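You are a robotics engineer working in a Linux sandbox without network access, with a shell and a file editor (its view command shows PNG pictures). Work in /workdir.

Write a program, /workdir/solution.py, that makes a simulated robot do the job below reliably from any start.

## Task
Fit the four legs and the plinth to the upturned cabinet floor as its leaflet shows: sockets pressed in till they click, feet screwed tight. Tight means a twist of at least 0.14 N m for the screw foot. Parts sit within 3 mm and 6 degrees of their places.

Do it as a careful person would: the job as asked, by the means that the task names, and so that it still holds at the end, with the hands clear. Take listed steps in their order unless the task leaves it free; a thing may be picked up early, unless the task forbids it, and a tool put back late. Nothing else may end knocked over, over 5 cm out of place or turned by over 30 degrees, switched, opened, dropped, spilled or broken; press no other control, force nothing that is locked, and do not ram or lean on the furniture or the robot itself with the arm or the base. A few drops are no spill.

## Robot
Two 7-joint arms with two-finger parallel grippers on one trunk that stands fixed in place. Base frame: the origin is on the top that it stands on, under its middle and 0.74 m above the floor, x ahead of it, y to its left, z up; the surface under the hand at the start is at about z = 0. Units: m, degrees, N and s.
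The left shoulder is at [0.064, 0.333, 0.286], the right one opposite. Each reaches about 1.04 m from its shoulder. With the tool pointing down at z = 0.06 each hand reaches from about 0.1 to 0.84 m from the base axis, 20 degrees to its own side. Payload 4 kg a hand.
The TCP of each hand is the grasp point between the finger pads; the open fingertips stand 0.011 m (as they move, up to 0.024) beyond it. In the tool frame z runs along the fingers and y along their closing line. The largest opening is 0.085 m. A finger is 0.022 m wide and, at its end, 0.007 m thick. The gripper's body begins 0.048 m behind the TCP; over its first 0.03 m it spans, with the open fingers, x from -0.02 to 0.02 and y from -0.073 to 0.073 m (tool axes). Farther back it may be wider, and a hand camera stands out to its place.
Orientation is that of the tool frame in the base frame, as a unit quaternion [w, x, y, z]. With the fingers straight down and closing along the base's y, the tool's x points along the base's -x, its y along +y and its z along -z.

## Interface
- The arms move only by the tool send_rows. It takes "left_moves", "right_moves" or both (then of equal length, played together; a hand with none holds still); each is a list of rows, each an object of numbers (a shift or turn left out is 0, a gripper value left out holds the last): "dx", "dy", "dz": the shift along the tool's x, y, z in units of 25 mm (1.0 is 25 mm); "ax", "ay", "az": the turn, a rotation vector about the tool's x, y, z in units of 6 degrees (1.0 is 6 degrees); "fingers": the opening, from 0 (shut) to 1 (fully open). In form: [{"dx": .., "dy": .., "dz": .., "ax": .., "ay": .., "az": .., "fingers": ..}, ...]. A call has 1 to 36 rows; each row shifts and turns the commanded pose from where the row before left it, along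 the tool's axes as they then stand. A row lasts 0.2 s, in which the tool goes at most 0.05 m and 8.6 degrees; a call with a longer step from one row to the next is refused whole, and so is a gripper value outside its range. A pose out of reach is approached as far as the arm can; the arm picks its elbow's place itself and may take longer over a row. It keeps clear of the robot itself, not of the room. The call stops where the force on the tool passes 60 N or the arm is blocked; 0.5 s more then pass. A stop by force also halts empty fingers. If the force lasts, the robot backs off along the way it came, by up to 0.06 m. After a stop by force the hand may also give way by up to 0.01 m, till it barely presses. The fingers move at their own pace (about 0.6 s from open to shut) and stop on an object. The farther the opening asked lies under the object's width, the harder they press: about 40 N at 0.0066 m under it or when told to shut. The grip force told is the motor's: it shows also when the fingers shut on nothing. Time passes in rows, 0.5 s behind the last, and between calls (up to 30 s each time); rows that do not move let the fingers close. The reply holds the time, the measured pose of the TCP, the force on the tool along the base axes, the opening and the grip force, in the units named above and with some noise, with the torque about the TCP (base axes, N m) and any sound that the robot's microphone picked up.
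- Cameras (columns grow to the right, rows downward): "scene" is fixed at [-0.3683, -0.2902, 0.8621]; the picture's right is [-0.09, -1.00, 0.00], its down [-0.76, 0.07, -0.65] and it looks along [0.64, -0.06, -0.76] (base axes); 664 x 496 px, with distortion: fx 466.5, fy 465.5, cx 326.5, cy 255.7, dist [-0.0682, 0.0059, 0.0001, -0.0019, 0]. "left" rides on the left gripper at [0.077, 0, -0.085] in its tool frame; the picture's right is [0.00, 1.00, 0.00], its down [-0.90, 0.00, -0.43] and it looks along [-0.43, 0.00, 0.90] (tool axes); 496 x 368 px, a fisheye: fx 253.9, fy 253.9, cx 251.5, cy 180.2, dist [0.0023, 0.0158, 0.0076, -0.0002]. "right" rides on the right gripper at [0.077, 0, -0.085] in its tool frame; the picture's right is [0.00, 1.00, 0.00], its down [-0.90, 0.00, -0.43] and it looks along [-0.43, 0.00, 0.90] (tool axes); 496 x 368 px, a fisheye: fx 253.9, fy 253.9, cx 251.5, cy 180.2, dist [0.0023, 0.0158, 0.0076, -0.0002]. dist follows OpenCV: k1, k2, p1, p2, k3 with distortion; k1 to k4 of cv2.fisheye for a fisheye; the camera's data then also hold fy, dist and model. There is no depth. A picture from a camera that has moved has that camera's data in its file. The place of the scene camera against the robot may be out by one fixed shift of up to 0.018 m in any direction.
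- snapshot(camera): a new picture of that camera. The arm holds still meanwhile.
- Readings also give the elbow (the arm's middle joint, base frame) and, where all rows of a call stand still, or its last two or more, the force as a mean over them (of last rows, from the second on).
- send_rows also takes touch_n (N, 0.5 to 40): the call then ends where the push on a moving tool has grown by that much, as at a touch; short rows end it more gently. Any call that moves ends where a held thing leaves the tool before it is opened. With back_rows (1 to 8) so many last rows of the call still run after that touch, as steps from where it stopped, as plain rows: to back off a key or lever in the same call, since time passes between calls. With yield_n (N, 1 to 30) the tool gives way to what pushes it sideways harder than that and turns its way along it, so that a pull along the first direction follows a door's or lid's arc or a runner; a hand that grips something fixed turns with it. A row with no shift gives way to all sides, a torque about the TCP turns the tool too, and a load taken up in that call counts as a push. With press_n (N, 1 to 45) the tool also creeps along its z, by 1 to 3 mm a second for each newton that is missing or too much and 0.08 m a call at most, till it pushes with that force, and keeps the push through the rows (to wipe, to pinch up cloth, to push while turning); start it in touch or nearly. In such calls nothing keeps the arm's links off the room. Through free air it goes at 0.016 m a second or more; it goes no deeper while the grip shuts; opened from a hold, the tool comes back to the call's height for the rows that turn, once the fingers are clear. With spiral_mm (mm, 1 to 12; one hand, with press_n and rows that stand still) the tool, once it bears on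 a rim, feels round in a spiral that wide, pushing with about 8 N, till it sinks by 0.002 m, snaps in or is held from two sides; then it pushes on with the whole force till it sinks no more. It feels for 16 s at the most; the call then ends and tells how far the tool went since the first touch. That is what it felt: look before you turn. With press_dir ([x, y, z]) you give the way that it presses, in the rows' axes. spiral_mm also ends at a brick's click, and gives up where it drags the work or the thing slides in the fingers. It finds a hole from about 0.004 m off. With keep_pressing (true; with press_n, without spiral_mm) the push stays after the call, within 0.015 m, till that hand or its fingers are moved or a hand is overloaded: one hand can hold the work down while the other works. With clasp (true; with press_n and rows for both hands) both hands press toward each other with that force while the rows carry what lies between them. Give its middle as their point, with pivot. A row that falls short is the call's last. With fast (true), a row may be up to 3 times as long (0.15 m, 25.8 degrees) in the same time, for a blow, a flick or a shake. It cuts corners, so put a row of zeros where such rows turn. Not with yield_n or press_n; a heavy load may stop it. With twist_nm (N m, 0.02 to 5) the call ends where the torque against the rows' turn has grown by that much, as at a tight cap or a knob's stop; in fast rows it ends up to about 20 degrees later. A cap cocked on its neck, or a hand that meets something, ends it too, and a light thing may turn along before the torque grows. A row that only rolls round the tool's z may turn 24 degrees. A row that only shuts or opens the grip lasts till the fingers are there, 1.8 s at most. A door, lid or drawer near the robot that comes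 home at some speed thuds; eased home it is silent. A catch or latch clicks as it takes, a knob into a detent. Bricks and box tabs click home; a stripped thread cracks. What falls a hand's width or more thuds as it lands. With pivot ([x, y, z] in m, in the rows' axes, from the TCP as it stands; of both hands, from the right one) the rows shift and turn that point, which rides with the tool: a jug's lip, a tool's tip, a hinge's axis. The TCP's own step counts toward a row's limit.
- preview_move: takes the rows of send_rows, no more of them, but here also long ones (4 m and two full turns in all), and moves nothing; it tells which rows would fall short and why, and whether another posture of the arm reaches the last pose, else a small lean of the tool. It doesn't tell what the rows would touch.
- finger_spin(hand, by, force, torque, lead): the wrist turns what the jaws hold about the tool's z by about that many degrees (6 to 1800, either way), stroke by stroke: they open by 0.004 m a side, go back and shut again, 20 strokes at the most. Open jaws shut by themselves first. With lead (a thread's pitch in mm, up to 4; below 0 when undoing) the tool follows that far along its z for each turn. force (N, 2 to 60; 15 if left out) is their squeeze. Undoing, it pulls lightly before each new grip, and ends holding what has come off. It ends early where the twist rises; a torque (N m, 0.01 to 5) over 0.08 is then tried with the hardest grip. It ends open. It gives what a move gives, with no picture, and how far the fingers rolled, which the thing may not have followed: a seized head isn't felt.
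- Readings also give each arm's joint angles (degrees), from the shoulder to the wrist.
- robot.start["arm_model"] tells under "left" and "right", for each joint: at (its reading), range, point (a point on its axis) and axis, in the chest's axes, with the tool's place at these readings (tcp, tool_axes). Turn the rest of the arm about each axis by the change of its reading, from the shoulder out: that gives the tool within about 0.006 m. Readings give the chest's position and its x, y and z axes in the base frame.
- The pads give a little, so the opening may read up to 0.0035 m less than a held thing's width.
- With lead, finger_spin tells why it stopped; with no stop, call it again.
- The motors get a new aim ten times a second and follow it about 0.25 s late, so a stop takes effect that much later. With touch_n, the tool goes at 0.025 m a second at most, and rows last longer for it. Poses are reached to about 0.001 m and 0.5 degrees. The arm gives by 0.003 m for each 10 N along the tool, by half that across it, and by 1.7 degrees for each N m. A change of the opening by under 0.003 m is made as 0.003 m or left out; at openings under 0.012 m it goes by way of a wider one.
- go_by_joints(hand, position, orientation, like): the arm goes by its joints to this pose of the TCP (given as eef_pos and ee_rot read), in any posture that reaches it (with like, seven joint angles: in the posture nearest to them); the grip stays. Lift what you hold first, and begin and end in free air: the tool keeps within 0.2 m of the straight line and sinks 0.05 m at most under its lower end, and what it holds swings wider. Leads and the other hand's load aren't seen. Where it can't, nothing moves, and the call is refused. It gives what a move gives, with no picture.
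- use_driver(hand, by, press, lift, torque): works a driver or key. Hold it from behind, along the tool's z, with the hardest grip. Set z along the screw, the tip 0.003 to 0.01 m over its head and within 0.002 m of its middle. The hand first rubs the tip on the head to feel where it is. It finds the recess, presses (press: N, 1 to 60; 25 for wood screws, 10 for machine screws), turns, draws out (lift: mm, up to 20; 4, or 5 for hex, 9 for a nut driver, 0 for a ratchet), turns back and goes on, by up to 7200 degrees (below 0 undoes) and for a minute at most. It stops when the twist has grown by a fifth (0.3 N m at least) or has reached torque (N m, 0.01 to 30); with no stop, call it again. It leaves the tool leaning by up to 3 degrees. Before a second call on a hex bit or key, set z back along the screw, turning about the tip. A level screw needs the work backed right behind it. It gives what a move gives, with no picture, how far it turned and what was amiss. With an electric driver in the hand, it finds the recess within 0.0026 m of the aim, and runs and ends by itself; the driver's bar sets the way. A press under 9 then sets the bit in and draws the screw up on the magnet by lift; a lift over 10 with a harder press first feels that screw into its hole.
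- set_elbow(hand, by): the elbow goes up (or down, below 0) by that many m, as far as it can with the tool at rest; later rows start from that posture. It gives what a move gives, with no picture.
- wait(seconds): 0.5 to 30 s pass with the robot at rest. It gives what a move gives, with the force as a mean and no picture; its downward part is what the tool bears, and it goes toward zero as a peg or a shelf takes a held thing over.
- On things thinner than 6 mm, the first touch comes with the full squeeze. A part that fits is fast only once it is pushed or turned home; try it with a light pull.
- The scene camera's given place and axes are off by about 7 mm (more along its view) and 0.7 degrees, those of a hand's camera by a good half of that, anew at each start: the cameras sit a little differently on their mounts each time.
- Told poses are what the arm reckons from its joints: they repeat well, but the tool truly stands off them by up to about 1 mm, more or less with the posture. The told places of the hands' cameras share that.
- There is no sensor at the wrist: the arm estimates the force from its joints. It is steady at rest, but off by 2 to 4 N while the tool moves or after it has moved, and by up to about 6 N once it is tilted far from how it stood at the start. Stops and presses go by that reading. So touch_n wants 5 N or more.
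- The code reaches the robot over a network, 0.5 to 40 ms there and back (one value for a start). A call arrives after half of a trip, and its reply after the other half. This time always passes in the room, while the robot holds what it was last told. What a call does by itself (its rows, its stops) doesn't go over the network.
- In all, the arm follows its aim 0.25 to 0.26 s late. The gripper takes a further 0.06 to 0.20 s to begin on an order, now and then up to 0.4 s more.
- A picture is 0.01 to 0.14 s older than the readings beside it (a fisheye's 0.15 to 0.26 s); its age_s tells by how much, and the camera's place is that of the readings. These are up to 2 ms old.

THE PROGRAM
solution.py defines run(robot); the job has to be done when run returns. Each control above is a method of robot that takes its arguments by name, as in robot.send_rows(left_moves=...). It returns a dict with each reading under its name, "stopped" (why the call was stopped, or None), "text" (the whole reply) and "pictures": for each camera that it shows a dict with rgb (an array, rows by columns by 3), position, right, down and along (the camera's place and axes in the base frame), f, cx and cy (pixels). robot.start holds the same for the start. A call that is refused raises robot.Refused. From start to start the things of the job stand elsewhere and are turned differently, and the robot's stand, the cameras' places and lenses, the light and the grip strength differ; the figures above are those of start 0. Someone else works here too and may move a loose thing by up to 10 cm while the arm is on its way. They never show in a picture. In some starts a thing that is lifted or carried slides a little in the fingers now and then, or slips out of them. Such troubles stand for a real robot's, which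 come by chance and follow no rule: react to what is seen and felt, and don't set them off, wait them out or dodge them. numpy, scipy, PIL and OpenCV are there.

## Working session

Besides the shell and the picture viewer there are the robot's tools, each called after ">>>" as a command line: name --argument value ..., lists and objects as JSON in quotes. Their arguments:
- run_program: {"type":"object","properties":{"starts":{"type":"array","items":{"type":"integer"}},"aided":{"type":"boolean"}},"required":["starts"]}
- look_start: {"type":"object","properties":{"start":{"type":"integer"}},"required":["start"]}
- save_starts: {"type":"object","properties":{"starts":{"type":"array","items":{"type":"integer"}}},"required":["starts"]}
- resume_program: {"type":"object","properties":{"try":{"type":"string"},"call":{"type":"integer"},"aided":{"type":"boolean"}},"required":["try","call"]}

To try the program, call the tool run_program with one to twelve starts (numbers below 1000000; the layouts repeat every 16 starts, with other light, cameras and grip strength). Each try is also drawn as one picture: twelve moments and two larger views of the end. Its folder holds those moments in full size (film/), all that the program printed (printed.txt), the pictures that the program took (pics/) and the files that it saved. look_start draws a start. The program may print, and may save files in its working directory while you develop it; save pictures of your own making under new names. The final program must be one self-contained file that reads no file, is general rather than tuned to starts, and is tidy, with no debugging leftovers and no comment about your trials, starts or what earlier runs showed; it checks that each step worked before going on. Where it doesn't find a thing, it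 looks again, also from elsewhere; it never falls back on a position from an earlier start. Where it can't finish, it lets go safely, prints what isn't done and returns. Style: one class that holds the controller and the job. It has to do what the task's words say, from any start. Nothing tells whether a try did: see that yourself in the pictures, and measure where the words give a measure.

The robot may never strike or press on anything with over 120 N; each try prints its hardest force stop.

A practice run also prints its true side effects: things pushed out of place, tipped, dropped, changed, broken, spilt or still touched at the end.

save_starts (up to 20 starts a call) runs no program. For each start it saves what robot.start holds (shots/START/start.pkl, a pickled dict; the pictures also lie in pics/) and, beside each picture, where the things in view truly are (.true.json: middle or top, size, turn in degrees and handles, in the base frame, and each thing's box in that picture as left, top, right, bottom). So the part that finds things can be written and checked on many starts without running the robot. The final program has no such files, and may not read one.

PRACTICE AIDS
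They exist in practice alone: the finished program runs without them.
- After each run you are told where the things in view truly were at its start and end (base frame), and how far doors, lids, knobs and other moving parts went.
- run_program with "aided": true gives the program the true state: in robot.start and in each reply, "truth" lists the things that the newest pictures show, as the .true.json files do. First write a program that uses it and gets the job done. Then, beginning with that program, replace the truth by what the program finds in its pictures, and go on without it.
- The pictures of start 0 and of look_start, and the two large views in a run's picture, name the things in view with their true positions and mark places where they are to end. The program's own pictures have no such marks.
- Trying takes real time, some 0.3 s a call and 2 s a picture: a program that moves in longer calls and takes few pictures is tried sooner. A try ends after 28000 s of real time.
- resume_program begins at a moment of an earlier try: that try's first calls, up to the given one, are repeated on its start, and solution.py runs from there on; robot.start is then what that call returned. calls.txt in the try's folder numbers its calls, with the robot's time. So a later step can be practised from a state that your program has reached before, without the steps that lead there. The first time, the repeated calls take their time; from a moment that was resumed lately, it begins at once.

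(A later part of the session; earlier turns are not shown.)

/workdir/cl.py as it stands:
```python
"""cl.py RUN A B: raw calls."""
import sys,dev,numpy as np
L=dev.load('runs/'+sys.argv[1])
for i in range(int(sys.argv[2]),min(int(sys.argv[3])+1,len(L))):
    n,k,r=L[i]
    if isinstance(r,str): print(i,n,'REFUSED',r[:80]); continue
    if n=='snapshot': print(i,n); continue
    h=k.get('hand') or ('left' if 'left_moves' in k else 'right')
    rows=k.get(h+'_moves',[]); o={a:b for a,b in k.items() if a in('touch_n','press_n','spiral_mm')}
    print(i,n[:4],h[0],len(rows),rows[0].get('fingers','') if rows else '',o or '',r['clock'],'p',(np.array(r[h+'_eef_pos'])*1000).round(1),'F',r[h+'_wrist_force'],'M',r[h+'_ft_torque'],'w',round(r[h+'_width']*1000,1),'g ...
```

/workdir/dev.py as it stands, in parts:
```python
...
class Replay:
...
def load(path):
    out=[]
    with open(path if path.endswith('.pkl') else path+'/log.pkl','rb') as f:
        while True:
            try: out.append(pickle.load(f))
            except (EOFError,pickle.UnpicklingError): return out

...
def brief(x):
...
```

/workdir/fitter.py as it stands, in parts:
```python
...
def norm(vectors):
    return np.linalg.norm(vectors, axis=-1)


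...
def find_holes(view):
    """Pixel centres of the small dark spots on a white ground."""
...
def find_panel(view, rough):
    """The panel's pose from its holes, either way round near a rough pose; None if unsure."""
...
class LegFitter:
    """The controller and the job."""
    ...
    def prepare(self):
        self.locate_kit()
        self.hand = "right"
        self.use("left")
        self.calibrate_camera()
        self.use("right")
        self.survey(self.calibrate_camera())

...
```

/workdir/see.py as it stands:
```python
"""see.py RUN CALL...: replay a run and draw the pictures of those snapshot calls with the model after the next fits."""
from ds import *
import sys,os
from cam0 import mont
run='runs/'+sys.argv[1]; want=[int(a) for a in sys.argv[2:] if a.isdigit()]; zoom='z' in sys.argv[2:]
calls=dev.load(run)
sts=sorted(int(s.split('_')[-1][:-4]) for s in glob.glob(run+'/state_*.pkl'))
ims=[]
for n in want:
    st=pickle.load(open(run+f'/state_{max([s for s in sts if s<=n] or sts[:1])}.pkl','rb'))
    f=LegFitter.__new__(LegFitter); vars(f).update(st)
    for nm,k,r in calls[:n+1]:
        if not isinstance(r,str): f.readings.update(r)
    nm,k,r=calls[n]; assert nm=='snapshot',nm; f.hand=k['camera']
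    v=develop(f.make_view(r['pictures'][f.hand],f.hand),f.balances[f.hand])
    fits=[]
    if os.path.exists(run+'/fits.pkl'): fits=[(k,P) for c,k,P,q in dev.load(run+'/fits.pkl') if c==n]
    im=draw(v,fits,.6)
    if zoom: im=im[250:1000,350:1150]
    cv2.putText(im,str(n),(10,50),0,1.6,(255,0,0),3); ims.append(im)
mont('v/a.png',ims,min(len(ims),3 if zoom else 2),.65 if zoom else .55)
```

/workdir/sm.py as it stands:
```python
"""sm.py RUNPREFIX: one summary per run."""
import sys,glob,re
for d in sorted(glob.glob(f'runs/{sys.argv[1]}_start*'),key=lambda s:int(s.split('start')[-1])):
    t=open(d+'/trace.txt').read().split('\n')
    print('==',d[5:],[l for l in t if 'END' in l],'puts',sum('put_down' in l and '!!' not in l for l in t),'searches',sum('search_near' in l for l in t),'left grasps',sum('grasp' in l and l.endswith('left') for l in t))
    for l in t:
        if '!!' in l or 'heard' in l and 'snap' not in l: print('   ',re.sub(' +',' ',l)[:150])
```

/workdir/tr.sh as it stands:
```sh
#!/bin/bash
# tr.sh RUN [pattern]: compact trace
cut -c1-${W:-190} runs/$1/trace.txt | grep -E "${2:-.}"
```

```bash
cd /workdir && python3 cl.py 018_start5 229 232; python3 - <<'EOF'
import dev,glob,numpy as np
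for run in ('018_start5','018_start3'):
  L=dev.load('runs/'+run)
  for i,(n,k,r) in enumerate(L):
    if 'press_n' in k and i+2<len(L):
        h='left' if 'left_moves' in k else 'right'
        P=[np.array(L[j][2][h+'_eef_pos'])*1000 for j in (i,i+1,i+2)]
        print(run,i,'F',r[h+'_wrist_force'][2],'open dz',(P[1]-P[0])[2].round(1),'w',L[i+1][2][h+'_width'],'back',np.linalg.norm(P[2]-P[1]).round(1),L[i+2][2][h+'_width'],'dt',round(L[i+1][2]['clock']-r['clock'],1))
EOF
```

```text
229 send r 5  {'touch_n': 8.0} 366.8 p [ 519.2 -438.7  103.8] F [-4.0, -1.2, 5.1] M [0.26, -0.33, 0.21] w 31.9 g 39.2  
230 send r 1 0.5858823529411764  368.2 p [ 519.1 -438.7  103.7] F [-1.9, -1.0, 1.3] M [0.23, -0.41, 0.23] w 49.6 g 0.1  
231 send r 3   369.3 p [ 535.5 -439.1  145.4] F [-1.0, -2.0, -0.1] M [0.36, 0.07, -0.21] w 49.6 g 0.0  
232 send r 1   370.0 p [ 535.4 -439.5  164.5] F [-0.6, -1.9, 0.2] M [0.35, -0.13, -0.25] w 49.6 g 0.1  
018_start5 108 F 44.5 open dz 0.0 w 0.054 back 30.2 0.054 dt 1.9
018_start5 133 F 44.1 open dz -0.1 w 0.0536 back 22.9 0.0536 dt 2.0
018_start5 158 F 43.6 open dz 0.1 w 0.054 back 27.0 0.054 dt 1.7
018_start5 183 F 45.2 open dz -0.1 w 0.0531 back 27.0 0.0531 dt 2.0
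018_start5 255 F 2.6 open dz 0.0 w 0.0496 back 45.9 0.0496 dt 1.1
018_start3 134 F 42.8 open dz 0.0 w 0.0528 back 30.8 0.0532 dt 2.0
018_start3 159 F 44.5 open dz 0.0 w 0.054 back 23.7 0.054 dt 1.8
018_start3 185 F 44.1 open dz 0.0 w 0.0536 back 27.6 0.0536 dt 2.0
018_start3 249 F 46.0 open dz -0.2 w 0.0536 back 22.1 0.0536 dt 1.7
```

```bash
cd /workdir && W=150 ./tr.sh 018_start10 | sed 's/  */ /g' | grep -v "recover\| fit \|fetch" | sed -n '5,36p'
```

```text
 152 #89 grasp socket<[446.4, -526.5, -0.1] tilt0.8 yaw136.6> grip(lean -0 h40 o53) right
 153 #91 confirm -> q[0.89] err[0.7 0.6 0.2] tilt 0.4/0 yaw -0.5
 160 #94 advance 10 -> 0.001134 F[-0.3, -0.3, -1.2] M[0.05, -0.08, 0.1] w53.2 z40.6 
 172 #101 measure_grip q[0.75 0.41] moved [-0.3 -0.1 0.1] rot [ 0.7 -0.4 0.5] err[-0.4 -0.2 -0.2] tilt 0.8/0 yaw -0.8
 172 #101 mouth_offset [-0.1 0. 0. ]q[]
 178 #106 advance -> 0.007281 F[-0.8, -0.9, -0.5] M[0.16, -0.22, -0.25] w36.1 z63.7 the force on the
 181 #107 press 45 2 -> True F[-7.1, -3.7, 44.3] M[0.22, 0.12, -0.06] w36.1 z56.9 
 186 #112 sits -> True q[0.86] err[ 0.3 0.5 -0.2] tilt 0.8/0 yaw -0.1 off[-0.4 -0.5 -0.1]
 190 #114 grasp socket<[104.8, -162.4, -0.8] tilt0.8 yaw65.7> grip(lean -20 h42 o53) right
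 191 #116 confirm -> q[0.9] err[-0. -0.3 -0.8] tilt 0.6/0 yaw -0.5
 198 #119 advance 10 -> 0.0007807 F[-1.4, 1.1, -0.8] M[-0.15, -0.24, 0.08] w53.2 z42.3 
 210 #126 measure_grip q[0.79 0.43] moved [-0.6 -0.2 -0.3] rot [ 0. 0.6 -0.1] err[0.4 0.7 0.3] tilt 0.6/0 yaw -0.0
 210 #126 mouth_offset [ 0.3 0.1 -0. ]q[]
 216 #131 advance -> 0.006825 F[-2.6, 0.0, -1.6] M[-0.03, -0.36, -0.06] w36.1 z64.9 the force on the
 219 #132 press 45 2 -> True F[-14.1, 4.1, 43.8] M[0.3, 0.12, 0.03] w36.1 z58.9 
 224 #137 sits -> True q[0.8] err[0.6 1.1 0.1] tilt 0.5/0 yaw 0.1 off[ 1. -0. 0.1]
 230 #139 grasp socket<[631.7, -639.5, 11.4] tilt46.6 yaw-47.2> grip(lean 30 h42 o53) right
 231 #141 confirm -> q[0.82] err[1.2 0.3 0.4] tilt 46.5/46 yaw 0.9
 237 #144 advance 10 -> 0.0007085 F[-0.1, -2.6, -0.2] M[0.35, -0.03, 0.19] w53.2 z44.1 
 250 #152 measure_grip q[0.74 0.18] moved [ 2. 0.1 -4.7] rot [-1.8 -1.9 -1.4] err[0.1 1.2 5.1] tilt 3.0/0 yaw 0.3
 250 #152 mouth_offset [-0.2 -0.1 0. ]q[]
 256 #157 advance -> 0.01668 F[-1.8, 1.7, 0.0] M[-0.26, -0.07, 0.14] w36.1 z69.1 the force on the
 258 #158 press 45 2 -> False F[-6.5, -1.8, 44.8] M[-0.17, 0.72, 0.3] w36.5 z67.6 
 273 #159 send_rows the right tool went since the first touch: [-0.0055, 0.0013, -0.0053] | stopped in row 5 (right hand): it sank and bears again
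 273 #159 press 45 -> False F[-1.8, -0.2, 0.0] M[-0.01, -0.11, -0.02] w36.1 z62.2 it sank and bear
 281 #166 put_down 
 288 #168 send_rows heard: thud | stopped in row 17 (right hand): the force on the tool changed by as much as was asked; the commanded pose now li
 289 #169 advance 6 -> 0.05508 F[-1.1, 0.8, -0.8] M[-0.11, -0.15, 0.11] w36.5 z76.5 the force on the
 296 #174 grasp socket<[410.1, -565.5, 40.2] tilt0.1 yaw-39.9> grip(lean -0 h40 o53) right
 297 #176 !! confirm the socket is not where it was q [0.21]
 298 #177 search_near [0.4101, -0.5655, 0.059] 
 314 #189 take_stock -> [[0.3504, -0.4935, 0.03],[0.4286, -0.4048, 0.03]] missing []
```

```bash
cd /workdir && W=150 ./tr.sh 018_start13 | sed 's/  */ /g' | grep -v "recover\| fit \|fetch\|mouth" | sed -n '20,52p'
```

```text
 251 #144 confirm -> q[0.77] err[ 0.2 -0.5 -0.6] tilt 0.4/0 yaw -0.1
 257 #147 advance 10 -> 0.0005118 F[2.1, -0.4, 0.1] M[-0.13, 0.33, 0.01] w54.0 z50.9 
 270 #154 measure_grip q[0.19 0.56] moved [ 1.9 0.3 -3. ] rot [ -1.9 -0.6 -90.4] err[ 2.3 1.7 12.3] tilt 1.7/2 yaw -89.4
 291 #165 measure_grip q[0.51 0.23 0.44 0.21 0.39 0.2 0.29 0.33 0.41 0.26 0.42 0.29 0.4 0.19
 0.38 0.23 0.42 0.38 0.26 0.14 0.27 0.26 0.11 0.1 ] moved [0.8 0. 2.3] rot [-1.8 -0.8 -0.9] err[ 2.1 -3. 15. ] tilt 1.7/2 yaw -88.3
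 294 #167 put_down 
 298 #168 go_by_joints stopped (right hand): the held thing left the tool; the commanded pose is now the measured one z149.6
 298 #168 !! put_down a move was stopped: stopped (right hand): the held thing left the tool; the commanded pose is now the measured one q []
 298 #169 send_rows heard: thud z170.6
 298 #169 search_near [0.3995, -0.5487, 0.1288] 
 315 #182 take_stock -> [] missing ['socket']
 321 #183 grasp socket<[50.3, -204.4, -1.1] tilt0.3 yaw141.2> grip(lean -30 h42 o53) right
 322 #185 confirm -> q[0.88] err[-0.4 -1.2 -1.4] tilt 0.5/0 yaw 0.2
 332 #191 advance 10 -> 0.003395 F[0.4, 1.5, 0.0] M[-0.39, 0.44, -0.04] w53.6 z42.7 the force on the
 337 #195 !! grasp the fingers did not shut on the socket q []
 338 #196 search_near [0.05, -0.2042, 0.0011] 
 358 #212 take_stock -> [] missing ['socket']
 369 #215 grasp socket<[-7.5, -196.0, -0.2] tilt0.5 yaw135.6> grip(lean 30 h42 o53) right
 370 #217 confirm -> q[0.93] err[ 0.1 -0. -1.1] tilt 1.1/0 yaw -0.5
 376 #220 advance 10 -> 0.001467 F[1.2, 0.1, -0.3] M[-0.18, 0.33, -0.23] w52.8 z41.0 
 387 #227 measure_grip q[0.71 0.38] moved [0.9 0.2 0. ] rot [ 0.5 -0.9 -0.5] err[ 0.5 0.2 -0.7] tilt 1.0/1 yaw -0.0
 394 #232 advance -> 0.006672 F[-1.1, 0.1, -0.9] M[-0.13, -0.05, 0.3] w36.0 z63.4 the force on the
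 396 #233 press 45 2 -> True F[-8.2, -4.0, 44.3] M[-0.31, 0.06, 0.22] w36.0 z57.3 
 401 #238 sits -> True q[0.93] err[ 0.2 0.3 -2.1] tilt 0.8/0 yaw -0.3 off[ 0.9 0.3 -1.6]
 401 #238 survey 
 523 #333 take_stock -> [[0.9726, -0.839, 0.03],[0.4801, -0.9896, 0.03]] missing ['socket']
 549 #347 take_stock -> [] missing ['socket']
 549 #347 take_stock -> [] missing ['socket']
 550 #348 survey 
 690 #443 take_stock -> [[0.7151, -1.0518, 0.03],[0.9736, -0.8348, 0.03],[0.477, -1.0822, 0.03]] missing ['socket']
 717 #457 take_stock -> [] missing ['socket']
 735 #470 take_stock -> [] missing ['socket']
 735 #470 take_stock -> [] missing ['socket']
```

```bash
cd /workdir && W=160 ./tr.sh 018_start14 | sed 's/  */ /g' | grep -v "recover\| fit \|fetch\|mouth" | grep -A26 -m1 "grasp plinth"; echo; W=150 ./tr.sh 018_start1 | sed 's/  */ /g' | grep "sits -> False\|watch_pl" | head -12
```

```text
 458 #288 grasp plinth<[513.7, -249.0, 8.8] tilt0.1 yaw-44.8> grip(lean -0 h68 o38) right
 459 #290 confirm -> q[0.66] err[ 0.8 0.2 -0.3] tilt 0.4/0 yaw 0.1
 464 #293 advance 10 -> 0.0006044 F[-0.7, 1.1, 1.1] M[-0.23, -0.03, 0.07] w37.7 z78.2 
 473 #301 measure_grip q[0.81] moved [ 0. 0.1 -0.3] rot [ 0.4 0.4 -0. ] err[-0.4 1. -0. ] tilt 20.6/20 yaw 0.0
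 475 #304 measure_grip q[0.87] moved [0. 0.1 0.5] rot [-0.3 1.3 0.2] err[-0.6 1.5 -0.6] tilt 19.8/20 yaw -1.3
 514 #322 watch_plinth q [0.76 0.72 0.81] rings vs own [[0.0, 0.1, 1.3], [0.0, -1.5, -2.2]] err[-1.1 1. -0.7] tilt 19.5/20 yaw -0.2
 521 #330 measure_grip q[0.73] moved [ 0. -0.9 -3.3] rot [2. 4.2 0. ] err[-1. 0.4 3.3] tilt 4.6/0 yaw 0.1
 526 #335 measure_grip q[0.85] moved [ 0. 0.4 -0.6] rot [1. 0.7 0.1] err[-0.8 0.9 0.5] tilt 20.9/20 yaw -0.3
 528 #338 measure_grip q[0.83] moved [0. 0. 0.3] rot [-0.2 0.8 0.1] err[-0.6 1. 0.4] tilt 20.0/20 yaw -0.2
 564 #357 watch_plinth q [0.76 0.72 0.79] rings vs own [[0.3, -0.6, 1.0], [0.3, -1.2, -1.9]] err[-1.1 0.3 -0. ] tilt 19.3/20 yaw 0.4
 572 #365 measure_grip q[0.72] moved [ 0. -0.9 -3.7] rot [ 2.3 4.6 -0.2] err[-1. 0.2 3.1] tilt 5.2/0 yaw 0.1
 577 #370 measure_grip q[0.9] moved [-0.2 0.3 -1.2] rot [ 1.3 0.2 -0.1] err[-0.4 0.7 0.1] tilt 21.7/21 yaw 0.4
 579 #373 measure_grip q[0.91] moved [-0. -0. 0.2] rot [-0.2 0.1 0.1] err[0.4 1. 0.1] tilt 19.6/19 yaw -0.4
 615 #391 watch_plinth q [0.77 0.74 0.79] rings vs own [[-0.0, -0.7, -0.2], [-0.0, -0.9, -0.9]] err[-0.4 0.5 -0.5] tilt 18.5/19 yaw -0.2
 622 #399 measure_grip q[0.6] moved [ 0. -0.6 -3.4] rot [ 2.3 5.2 -0.2] err[-1.5 -0.6 2.5] tilt 5.7/0 yaw 0.2
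 624 #400 put_down 
 634 #405 advance 6 -> 0.01511 F[-0.2, 1.0, -1.2] M[-0.19, 0.0, 0.03] w11.8 z78.1 the force on the
 640 #410 grasp plinth<[512.1, -249.1, 8.8] tilt0.0 yaw-45.1> grip(lean -0 h68 o38) right
 640 #412 confirm -> q[0.68] err[ 0.2 0.2 -0.4] tilt 0.5/0 yaw -0.1
 646 #415 advance 10 -> 0.0005193 F[0.3, -0.1, 1.4] M[0.0, 0.05, 0.0] w37.7 z77.6 
 655 #423 measure_grip q[0.86] moved [-0. 0.2 -0.2] rot [ 0.4 0.2 -0.1] err[1.1 0.9 0.6] tilt 20.6/20 yaw 0.1
 656 #426 measure_grip q[0.84] moved [-0. -0.2 -0.6] rot [0.3 0.9 0.1] err[0.7 0.9 1.4] tilt 20.6/20 yaw -0.2
 694 #444 watch_plinth q [0.75 0.73 0.8 ] rings vs own [[-0.7, -1.4, -0.2], [-0.7, -1.6, -2.2]] err[-0.9 0.3 -0.6] tilt 19.7/20 yaw 0.2
 701 #452 measure_grip q[0.69] moved [ 0. -0.6 -2.5] rot [ 1.6 2.7 -0.1] err[-1.3 0.2 1.5] tilt 3.1/4 yaw 0.3
 704 #454 advance -> 0.005072 F[-0.2, 1.6, 0.4] M[-0.1, 0.09, -0.04] w11.8 z138.5 the force on the
 706 #456 advance -> 0.04225 F[-0.3, 1.1, -0.1] M[-0.19, 0.14, 0.05] w11.8 z138.2 the force on the
 710 #461 sits -> False q[0.26] err[1.7 4.1 0.2] tilt 1.0/12 yaw 0.3 off[-1.1 1.8 -2. ]

 302 #186 sits -> False q[0.87] err[ 0.1 -0.9 -2.2] tilt 0.4/0 yaw -0.2 off[1. 0.6 4.8]
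 316 #196 sits -> False q[0.78] err[ 0.6 -0.3 -1.4] tilt 0.3/0 yaw -0.1 off[1.6 1.2 5.6]
 350 #222 sits -> False q[0.82] err[-0.3 -0.7 -1.9] tilt 1.9/2 yaw -0.1 off[0.7 0.8 4.1]
 363 #233 sits -> False q[0.8] err[ 0.5 -0.7 -0.5] tilt 2.0/2 yaw -0.2 off[1.5 0.8 5.4]
 398 #259 sits -> False q[0.81] err[ 0.7 -0.1 -1.5] tilt 1.1/2 yaw -0.2 off[1.6 0.4 4.5]
 408 #269 sits -> False q[0.78] err[ 0.5 0.1 -1.2] tilt 1.9/2 yaw -0.3 off[1.5 0.6 4.7]
 444 #295 sits -> False q[0.83] err[ 0.3 -0.8 -1.4] tilt 1.7/2 yaw -0.3 off[ 1.3 -0.3 4.5]
 457 #305 sits -> False q[0.8] err[ 0.1 -0.2 -1.4] tilt 1.8/2 yaw -0.2 off[1.1 0.3 4.6]
 688 #468 watch_plinth q [0.71 0.56 0.59] rings vs own [[-2.5, -3.7, -5.5], [-2.2, 0.6, 3.4]] err[-2.2 0.3 0.1] tilt 20.2/20 yaw -0.4
 703 #484 sits -> False q[0.46] err[ 0.8 -1. 15.2] tilt 2.1/0 yaw -0.3 off[ 1.3 0.5 -2.4]
 723 #503 sits -> False q[0.22] err[ 0.8 0.1 16.1] tilt 0.4/0 yaw -0.1 off[ 1.2 1.5 -1.5]
```

```bash
cd /workdir && W=150 ./tr.sh 018_start1 | sed 's/  */ /g' | grep -v "recover\| fit \|fetch\|mouth\|sits -> F\|unseat\|take_stock\|!!\|search_near" | sed -n '22,48p' | cut -c1-130; echo; W=150 ./tr.sh 018_start13 | sed 's/  */ /g' | grep -v "recover\| fit \|fetch\|mouth" | sed -n '15,19p'; python3 cl.py 018_start13 137 146
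```

```text
 256 #155 advance -> 0.007111 F[-3.2, 1.0, 2.6] M[-0.5, -0.1, 0.03] w36.0 z61.1 the force on the
 258 #156 press 45 2 -> True F[-11.9, -3.8, 45.7] M[-0.25, 0.34, 0.0] w36.0 z55.3 
 263 #161 sits -> True q[0.89] err[ 0.2 -1. -1.5] tilt 0.9/0 yaw -0.5 off[ 0.1 -0.4 -0.5]
 268 #163 grasp socket<[72.5, -124.4, 12.0] tilt0.2 yaw127.7> grip(lean -10 h43 o53) right
 269 #165 confirm -> q[0.78] err[ 0.6 -0.3 -0.5] tilt 0.2/0 yaw -0.7
 275 #168 advance 10 -> 0.0008719 F[-0.2, 0.5, 2.1] M[-0.02, 0.01, 0.16] w54.0 z56.6 
 288 #175 measure_grip q[0.72 0.37] moved [-0.7 0.5 1.2] rot [ 1.1 -0.7 0.4] err[ 0.1 -0.7 -0.9] tilt 1.2/0 yaw -0.7
 295 #180 advance -> 0.007888 F[-2.1, 1.7, 0.8] M[-0.13, -0.16, 0.0] w36.0 z67.2 the force on the
 297 #181 press 45 2 -> True F[-15.1, 3.6, 41.0] M[0.14, 0.14, -0.07] w36.0 z56.5 
 330 #209 fasten socket<[563.5, -391.9, 22.3] tilt0.8 yaw-45.2> 
 333 #210 grasp socket<[563.5, -391.9, 22.3] tilt0.8 yaw-45.2> grip(lean -0 h43 o53) right
 334 #212 confirm -> q[0.81] err[ 0.3 -0.2 -1.2] tilt 1.2/0 yaw -0.3
 339 #215 advance 10 -> 0.0007515 F[-1.6, 0.6, 2.6] M[0.02, -0.18, 0.01] w53.2 z64.7 
 345 #217 press 45 3 -> False F[-17.4, 3.1, 44.5] M[-0.23, 0.21, 0.09] w36.0 z62.3 
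 380 #246 fasten socket<[563.7, -392.1, 21.1] tilt1.9 yaw-45.1> 
 382 #247 grasp socket<[563.7, -392.1, 21.1] tilt1.9 yaw-45.1> grip(lean -0 h40 o53) right
 383 #249 confirm -> q[0.79] err[ 0.7 -0.8 -1.2] tilt 2.0/2 yaw -0.2
 389 #252 advance 10 -> 0.0006121 F[-0.4, 2.0, 3.5] M[-0.28, -0.08, 0.13] w53.2 z61.7 
 393 #254 press 45 3 -> False F[-14.6, 4.0, 44.4] M[-0.54, 0.64, 0.04] w36.0 z61.3 
 424 #282 fasten socket<[563.6, -392.4, 21.1] tilt2.2 yaw-45.1> 
 427 #283 grasp socket<[563.6, -392.4, 21.1] tilt2.2 yaw-45.1> grip(lean -0 h40 o53) right
 428 #285 confirm -> q[0.85] err[-0. -0.5 -1.6] tilt 1.7/2 yaw -0.3
 434 #288 advance 10 -> 0.0005462 F[-1.0, 0.9, 3.2] M[-0.13, -0.26, 0.03] w53.2 z60.7 
 438 #290 press 45 3 -> False F[-18.2, 3.5, 43.5] M[0.03, -0.19, -0.03] w36.0 z61.0 
 471 #318 fasten socket<[563.5, -392.9, 21.1] tilt1.6 yaw-45.2> 
 474 #319 grasp socket<[563.5, -392.9, 21.1] tilt1.6 yaw-45.2> grip(lean -0 h40 o53) right
 475 #321 confirm -> q[0.8] err[ 0. -0.1 -1.4] tilt 2.2/2 yaw -0.2

 228 #129 measure_grip q[0.69 0.38] moved [-0.7 0.2 -0.1] rot [ 0.2 -0.7 -0.5] err[ 1. 1. -1.2] tilt 0.7/1 yaw 0.5
 235 #134 advance -> 0.007361 F[1.8, 0.4, -2.8] M[-0.31, 0.19, 0.31] w36.0 z63.2 the force on the
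 237 #135 press 45 2 -> True F[-9.0, 5.3, 42.7] M[-0.09, 0.72, 0.22] w36.0 z56.2 
 243 #140 sits -> True q[0.76] err[ 0.6 -0.4 -0.8] tilt 0.6/0 yaw -0.0 off[-0.5 -0.2 -0.3]
 250 #142 grasp socket<[609.6, -662.5, 10.6] tilt0.5 yaw21.2> grip(lean -0 h40 o53) right
137 send r 4   240.4 p [ 481.8 -474.1   80.1] F [3.3, 0.5, 1.1] M [-0.33, 0.54, -0.05] w 54.0 g 0.0  
138 send r 2   242.0 p [ 481.7 -474.2  134.5] F [1.0, 0.4, 1.2] M [0.04, 0.04, 0.36] w 54.0 g 0.0  
139 wait r 0   243.1 p [ 481.7 -474.2  134.6] F [1.0, 0.4, 1.1] M [0.04, 0.04, 0.35] w 54.0 g 0.0  
140 snapshot
141 send r 1 1.0  245.3 p [ 481.8 -474.2  135.6] F [0.7, 0.2, 1.2] M [0.1, -0.04, 0.31] w 84.8 g 0.0  
142 go_b r 0   250.0 p [ 609.5 -663.   135.7] F [0.3, -0.1, 1.0] M [-0.2, 0.17, -0.17] w 84.8 g 0.0  
143 wait r 0   251.0 p [ 609.5 -663.   136. ] F [0.2, 0.1, 1.0] M [-0.24, 0.14, -0.16] w 84.8 g 0.0  
144 snapshot
145 send r 1 0.6270588235294117  252.2 p [ 609.5 -663.   136. ] F [0.3, 0.0, 1.0] M [-0.22, 0.17, -0.14] w 54.0 g 0.0  
146 send r 9  {'touch_n': 12.0} 254.5 p [ 609.4 -663.1   95.5] F [1.3, -0.8, 1.3] M [-0.28, 0.35, 0.01] w 54.0 g 0.0  
```

```bash
cd /workdir && python3 cl.py 018_start1 181 184; python3 - <<'EOF'
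import dev
L=dev.load('runs/018_start1')
for i in (175,186,196,222,305,321,330,335):
    for j in range(i,i+8):
        r=L[j][2]
        if isinstance(r,dict) and r.get('truth'):
            print(j,[(t['name'][:9],t['centre'],t['tilt']) for t in r['truth'] if 'panel' in t['name'] or ('socket' in t['name'] and t['centre'][0]>.54)]); break
EOF
W=150 ./tr.sh 018_start1 | sed 's/  */ /g' | grep -A4 "#321 "; python3 cl.py 018_start1 326 328
```

```text
181 send r 10  {'press_n': 45.0} 297.2 p [ 564.6 -390.9   56.5] F [-15.1, 3.6, 41.0] M [0.14, 0.14, -0.07] w 36.0 g 35.3 snap 
182 send r 1 0.6270588235294117  298.7 p [ 564.4 -391.1   55.4] F [-1.5, 2.3, 1.7] M [-0.24, -0.25, 0.08] w 53.2 g 0.0  
183 send r 4   300.6 p [ 568.7 -385.3   80.6] F [-0.9, 3.0, 0.5] M [-0.34, -0.25, 0.06] w 53.6 g 0.2  
184 send r 2   301.5 p [ 567.3 -385.2  137.5] F [-0.4, 1.0, 0.6] M [-0.2, -0.11, 0.05] w 53.6 g 0.0  
175 [('cabinet f', [0.417, -0.346, 0.018], 0)]
186 [('leg socke', [0.563, -0.392, 0.042], 0), ('cabinet f', [0.418, -0.346, 0.021], 1)]
196 [('leg socke', [0.563, -0.392, 0.042], 0), ('cabinet f', [0.418, -0.346, 0.021], 1)]
222 [('leg socke', [0.563, -0.392, 0.041], 2), ('cabinet f', [0.418, -0.346, 0.021], 2)]
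305 [('leg socke', [0.563, -0.393, 0.041], 2), ('cabinet f', [0.418, -0.346, 0.021], 2)]
321 [('leg socke', [0.563, -0.393, 0.041], 2), ('cabinet f', [0.418, -0.346, 0.021], 2)]
330 [('leg socke', [0.563, -0.393, 0.036], 0), ('cabinet f', [0.418, -0.346, 0.018], 0)]
335 [('leg socke', [0.563, -0.393, 0.036], 0), ('cabinet f', [0.418, -0.346, 0.018], 0)]
 475 #321 confirm -> q[0.8] err[ 0. -0.1 -1.4] tilt 2.2/2 yaw -0.2
 480 #324 advance 10 -> 0.0006143 F[-1.1, 2.5, 3.6] M[-0.38, 0.0, 0.13] w53.2 z60.4 
 485 #326 press 45 3 -> False F[-15.9, 4.1, 45.3] M[-0.42, 0.44, 0.05] w36.0 z61.0 
 490 #331 sits -> True q[0.79] err[ 0.2 -0.3 -1. ] tilt 0.5/0 yaw -0.6 off[ 1.2 0.2 -0.1]
 490 #331 fit tube 1 
326 send r 15  {'press_n': 45.0} 485.3 p [ 563.  -393.8   61. ] F [-15.9, 4.1, 45.3] M [-0.42, 0.44, 0.05] w 36.0 g 35.3  
327 send r 1 0.6270588235294117  487.1 p [ 562.6 -393.9   60.8] F [-1.1, 2.4, 2.6] M [-0.38, -0.01, 0.07] w 53.6 g 0.1  
328 send r 4   488.4 p [ 562.7 -395.8   83.9] F [-1.6, 1.4, -1.7] M [-0.24, -0.13, -0.04] w 53.6 g 0.0  
```

```bash
cd /workdir && python3 cl.py 018_start13 147 168 | grep -v "wait" | cut -c1-150; python3 see.py 018_start13 154 165 z; python3 see.py 018_start10 152 z; cp v/a.png v/b.png;  python3 see.py 018_start13 154 165 z; python3 -c "
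import cv2,numpy as np
a,b=cv2.imread('v/a.png'),cv2.imread('v/b.png'); print(a.shape,b.shape); cv2.imwrite('v/a.png',np.hstack([a,b]))"
```

```text
147 send r 9  {'touch_n': 10.0} 256.8 p [ 609.6 -662.9   50.9] F [2.1, -0.4, 0.1] M [-0.13, 0.33, 0.01] w 54.0 g 0.0  
148 send r 1 0.0  258.4 p [ 609.5 -662.9   51. ] F [1.9, -0.6, 0.1] M [-0.12, 0.29, 0.0] w 36.0 g 35.9  
149 send r 4   259.8 p [ 610.  -662.6   76.3] F [0.0, -0.8, -0.1] M [-0.11, 0.15, 0.13] w 36.0 g 35.6  
150 send r 3   260.9 p [ 609.3 -662.4  151.1] F [1.0, 0.1, -1.2] M [-0.17, 0.1, 0.08] w 36.0 g 36.1  
151 go_b r 0   265.1 p [ 335.7 -236.7  152.1] F [0.9, -1.1, 0.9] M [0.0, 0.08, 0.04] w 36.0 g 36.0  
152 send r 15  {'touch_n': 12.0} 268.6 p [ 335.8 -237.4   81.9] F [2.5, -0.9, 2.8] M [-0.06, 0.48, 0.1] w 36.0 g 35.4  
154 snapshot
155 send r 3   270.9 p [ 336.4 -237.6  149.9] F [0.9, 0.4, -0.7] M [-0.04, 0.11, 0.17] w 36.0 g 35.4  
156 go_b r 0   276.7 p [ 335. -165.  149.] F [1.1, -0.2, 0.0] M [-0.26, 0.09, -0.13] w 36.0 g 36.2  
157 send r 15  {'touch_n': 12.0} 280.0 p [ 337.1 -166.1   97.9] F [0.3, -0.7, 2.2] M [-0.13, -0.36, 0.04] w 36.0 g 35.7  in row 14 (right hand): the f
158 send r 2   280.9 p [ 335.7 -165.1  148.8] F [-0.6, -0.5, 0.2] M [-0.03, -0.03, -0.07] w 36.0 g 36.1  
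159 go_b r 0   281.8 p [ 334.9 -165.1  149.1] F [-0.4, -0.7, -0.8] M [-0.06, -0.1, -0.06] w 36.0 g 35.7  
160 send r 15  {'touch_n': 12.0} 285.1 p [ 337.1 -165.8   96.4] F [1.8, -1.0, 1.7] M [0.1, 0.21, -0.11] w 36.0 g 35.8  in row 14 (right hand): the for
161 send r 2   286.0 p [ 336.2 -164.5  150.1] F [0.4, 0.7, 0.2] M [-0.22, 0.06, 0.24] w 36.0 g 36.2  
162 go_b r 0   286.8 p [ 334.5 -164.9  149.3] F [-0.1, 0.9, -0.1] M [-0.16, 0.07, 0.3] w 36.0 g 36.0  
163 send r 15  {'touch_n': 12.0} 290.4 p [ 335.2 -165.6   78.5] F [0.3, 1.8, 1.4] M [-0.33, 0.03, 0.14] w 36.0 g 36.2  
165 snapshot
166 send r 10  {'touch_n': 12.0} 293.0 p [ 338.  -168.8   78.8] F [0.6, 1.2, 1.0] M [-0.16, -0.03, 0.16] w 36.0 g 36.0  in row 4 (right hand): the for
167 send r 3   294.3 p [ 337.5 -168.7  152.5] F [0.1, -0.4, 0.6] M [0.1, 0.04, 0.09] w 36.0 g 35.7  
168 go_b r 0   297.5 p [ 400.5 -546.5  149.6] F [-0.2, -1.1, 1.0] M [-0.09, -0.04, 0.04] w 0.0 g 28.8  (right hand): the held thing left the tool; the
(488, 1040, 3) (488, 520, 3)
```

View /workdir/v/a.png

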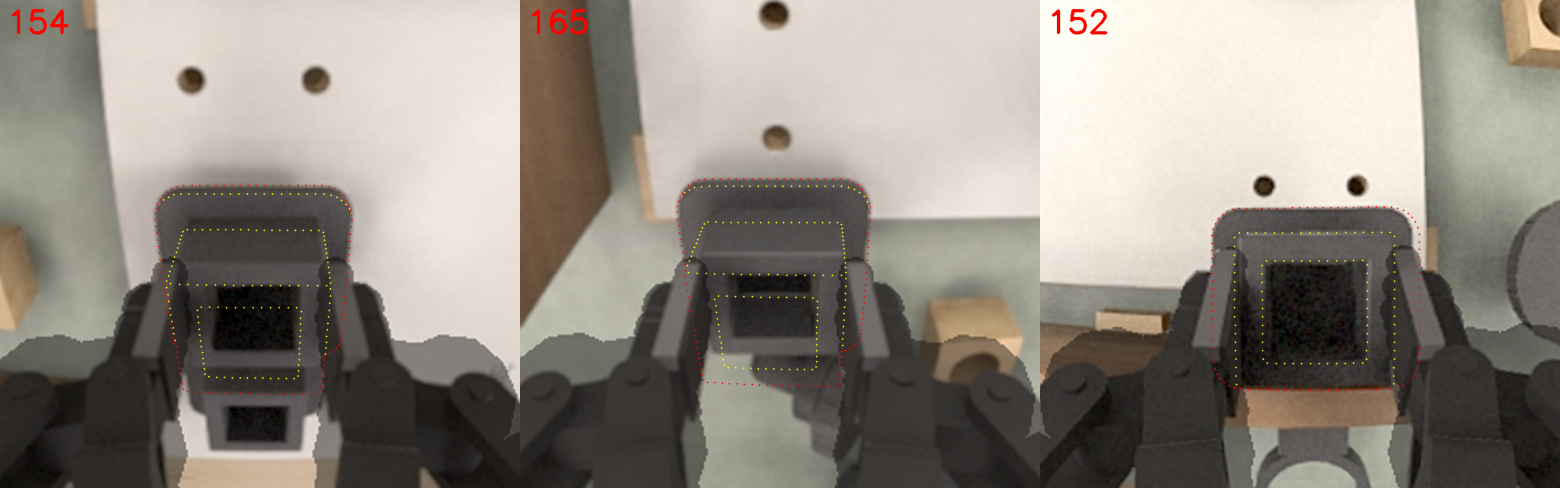

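```bash
cd /workdir && python3 see.py 018_start14 304 330 452 444
```

```text
Traceback (most recent call last):
  File "/workdir/see.py", line 14, in <module>
    nm,k,r=calls[n]; assert nm=='snapshot',nm; f.hand=k['camera']
                            ^^^^^^^^^^^^^^
AssertionError: go_by_joints
```

View /workdir/v/a.png

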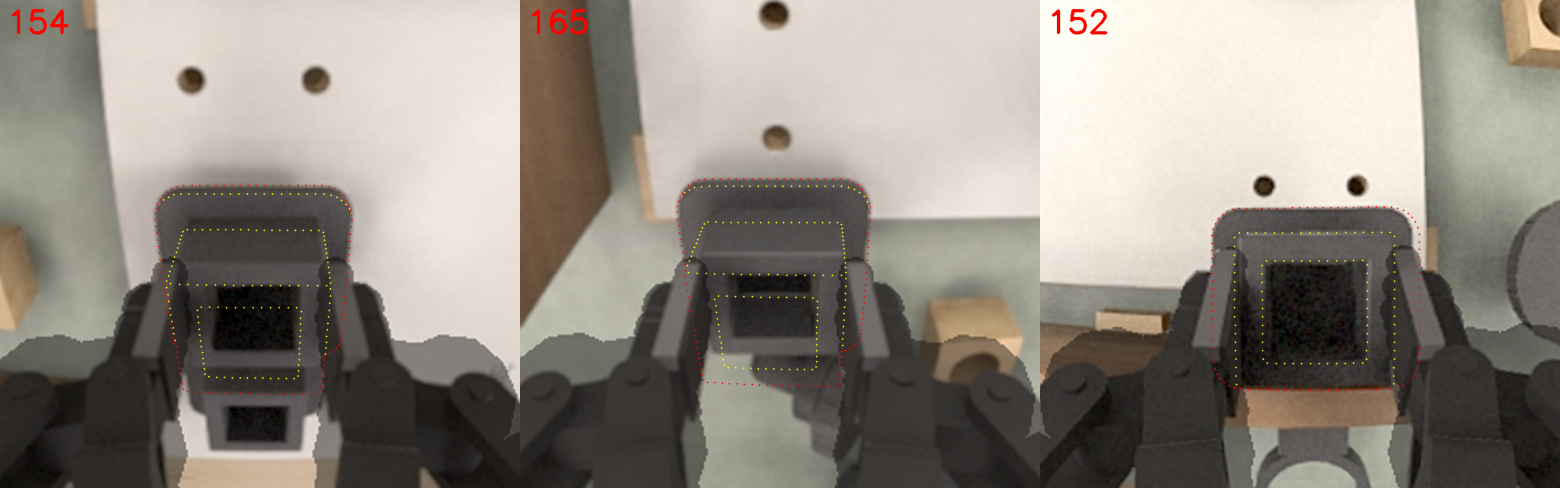

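```bash
cd /workdir && python3 cl.py 018_start14 426 452 | grep snap | tr '\n' ' '; python3 see.py 018_start14 426 330 452 442
```

```text
426 snapshot 430 snapshot 434 snapshot 438 snapshot 442 snapshot 452 snapshot 
```

View /workdir/v/a.png

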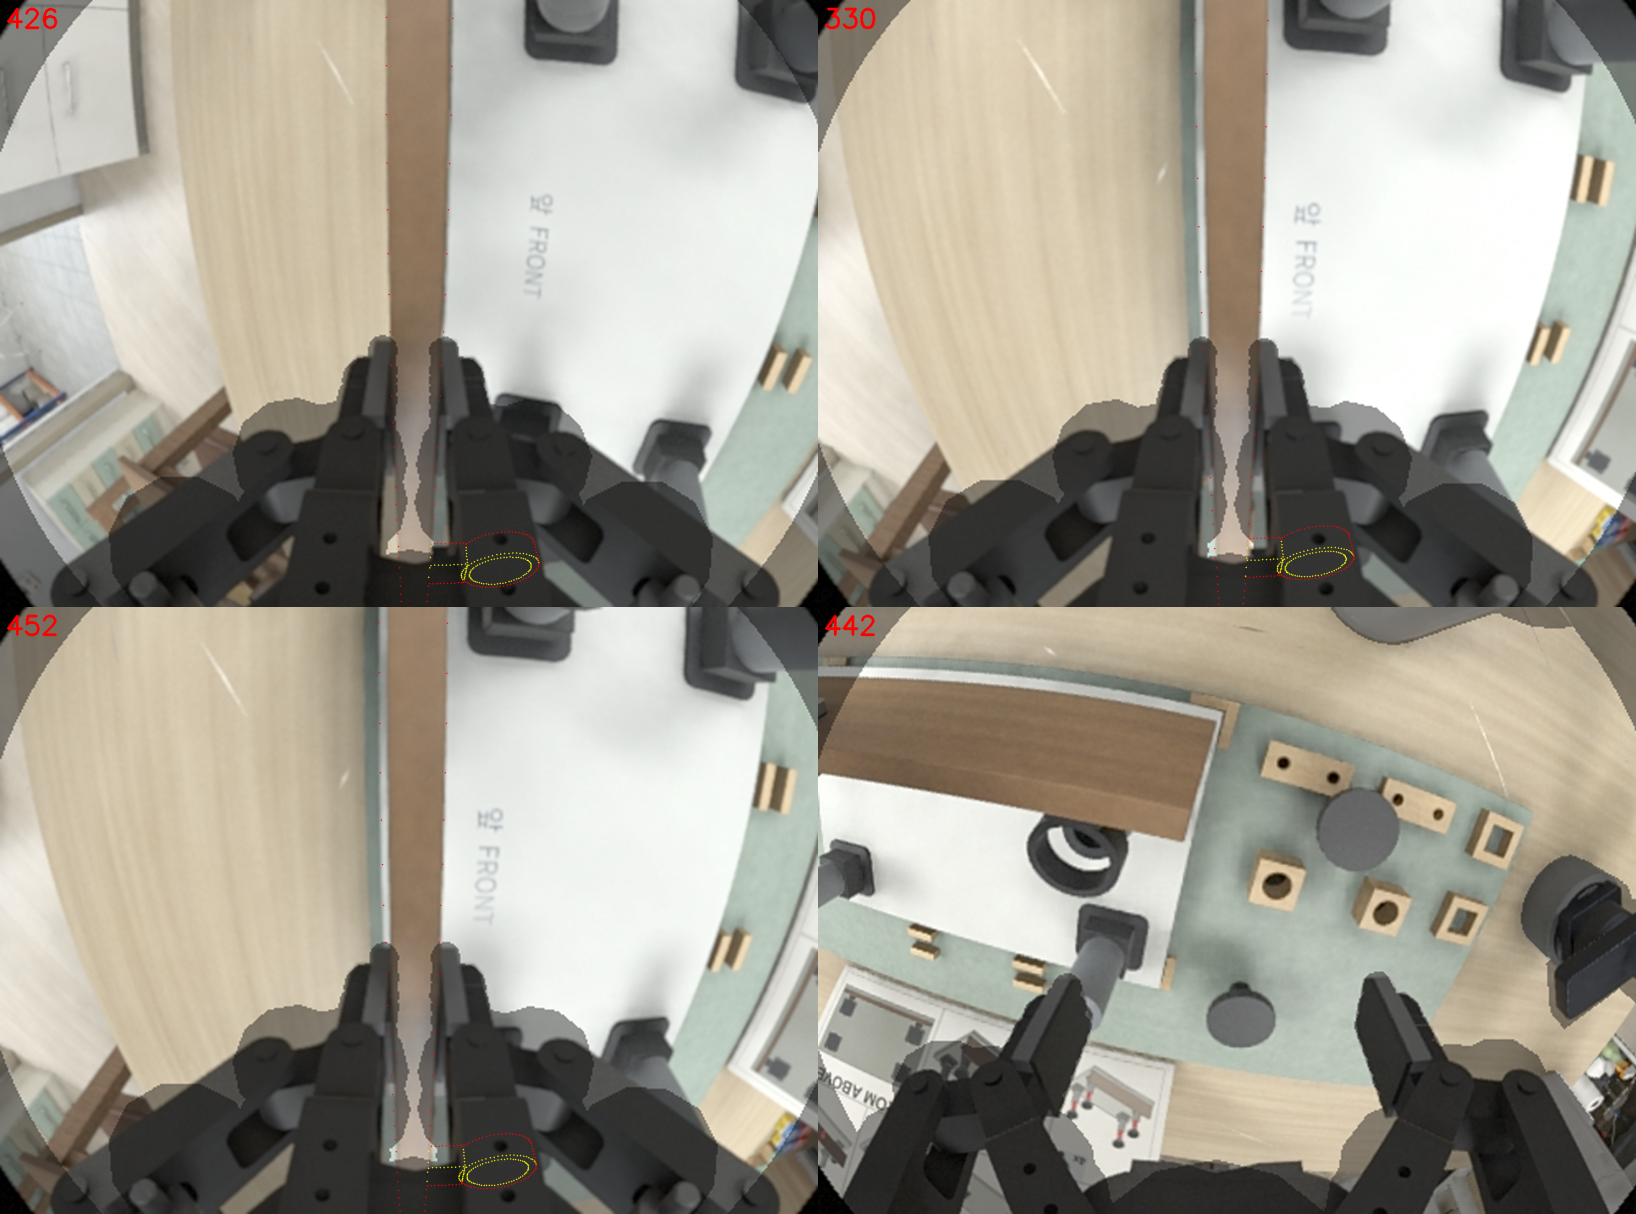

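```bash
cd /workdir
W=150 ./tr.sh 018_start12 | sed 's/  */ /g' | grep -m1 -B5 -A6 '!!'; ./tr.sh 018_start9 | head; cat > t15.py <<'EOF'
from ds import *
import sys
from cam0 import mont
L=dev.load('runs/018_start9'); p=dev.Replay('runs/018_start9'); f=LegFitter(p)
ims=[]
op=LegFitter.picture
def pic(s):
    v=op(s); h=find_holes(v); im=v.rgb.astype(np.uint8)[...,::-1].copy()
    for x,y in h: cv2.circle(im,(int(x),int(y)),8,(0,0,255),1)
    ims.append(im); print(len(h),find_panel(v,s.kit) is not None,end='; '); return v
LegFitter.picture=pic
try: f.prepare()
except BaseException as e: print(e)
print(dev.brief(f.kit)); cv2.imwrite('v/a.png',np.vstack([np.hstack(ims[:3]),np.hstack(ims[3:6])]))
EOF
python3 t15.py
```

```text
 253 #152 mouth_offset [ 1.3 0.4 -0. ]q[]
 260 #157 advance -> 0.006904 F[-1.8, 0.3, -0.5] M[-0.12, 0.02, 0.04] w36.0 z63.1 the force on the
 262 #158 press 45 2 -> True F[-8.3, -5.4, 45.2] M[-0.05, -0.02, 0.02] w36.0 z57.3 
 267 #163 sits -> True q[0.92] err[-0.1 -0.4 -0.5] tilt 0.4/0 yaw 0.2 off[ 1.5 -0.1 -0.3]
 267 #163 fit socket 2 
 268 #164 !! fit there is no clear way for the arm q []
 268 #164 recover 
 279 #165 fit socket 2 
 279 #165 !! fit there is no clear way for the arm q []
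 279 #165 recover 
 290 #166 fit socket 2 
 290 #166 !! fit there is no clear way for the arm q []
   44 #30   !! calibrate_camera the panel's holes are not in sight q []
   44 #30   withdraw 
   50 #32   END wall 95 cpu 2
0 False; 1 False; 4 False; 0 False; 0 False; 0 False; 2 False; 0 False; 1 False; the panel's holes are not in sight
<[410.0, -350.0, 0.0] tilt0.0 yaw-44.0>
```

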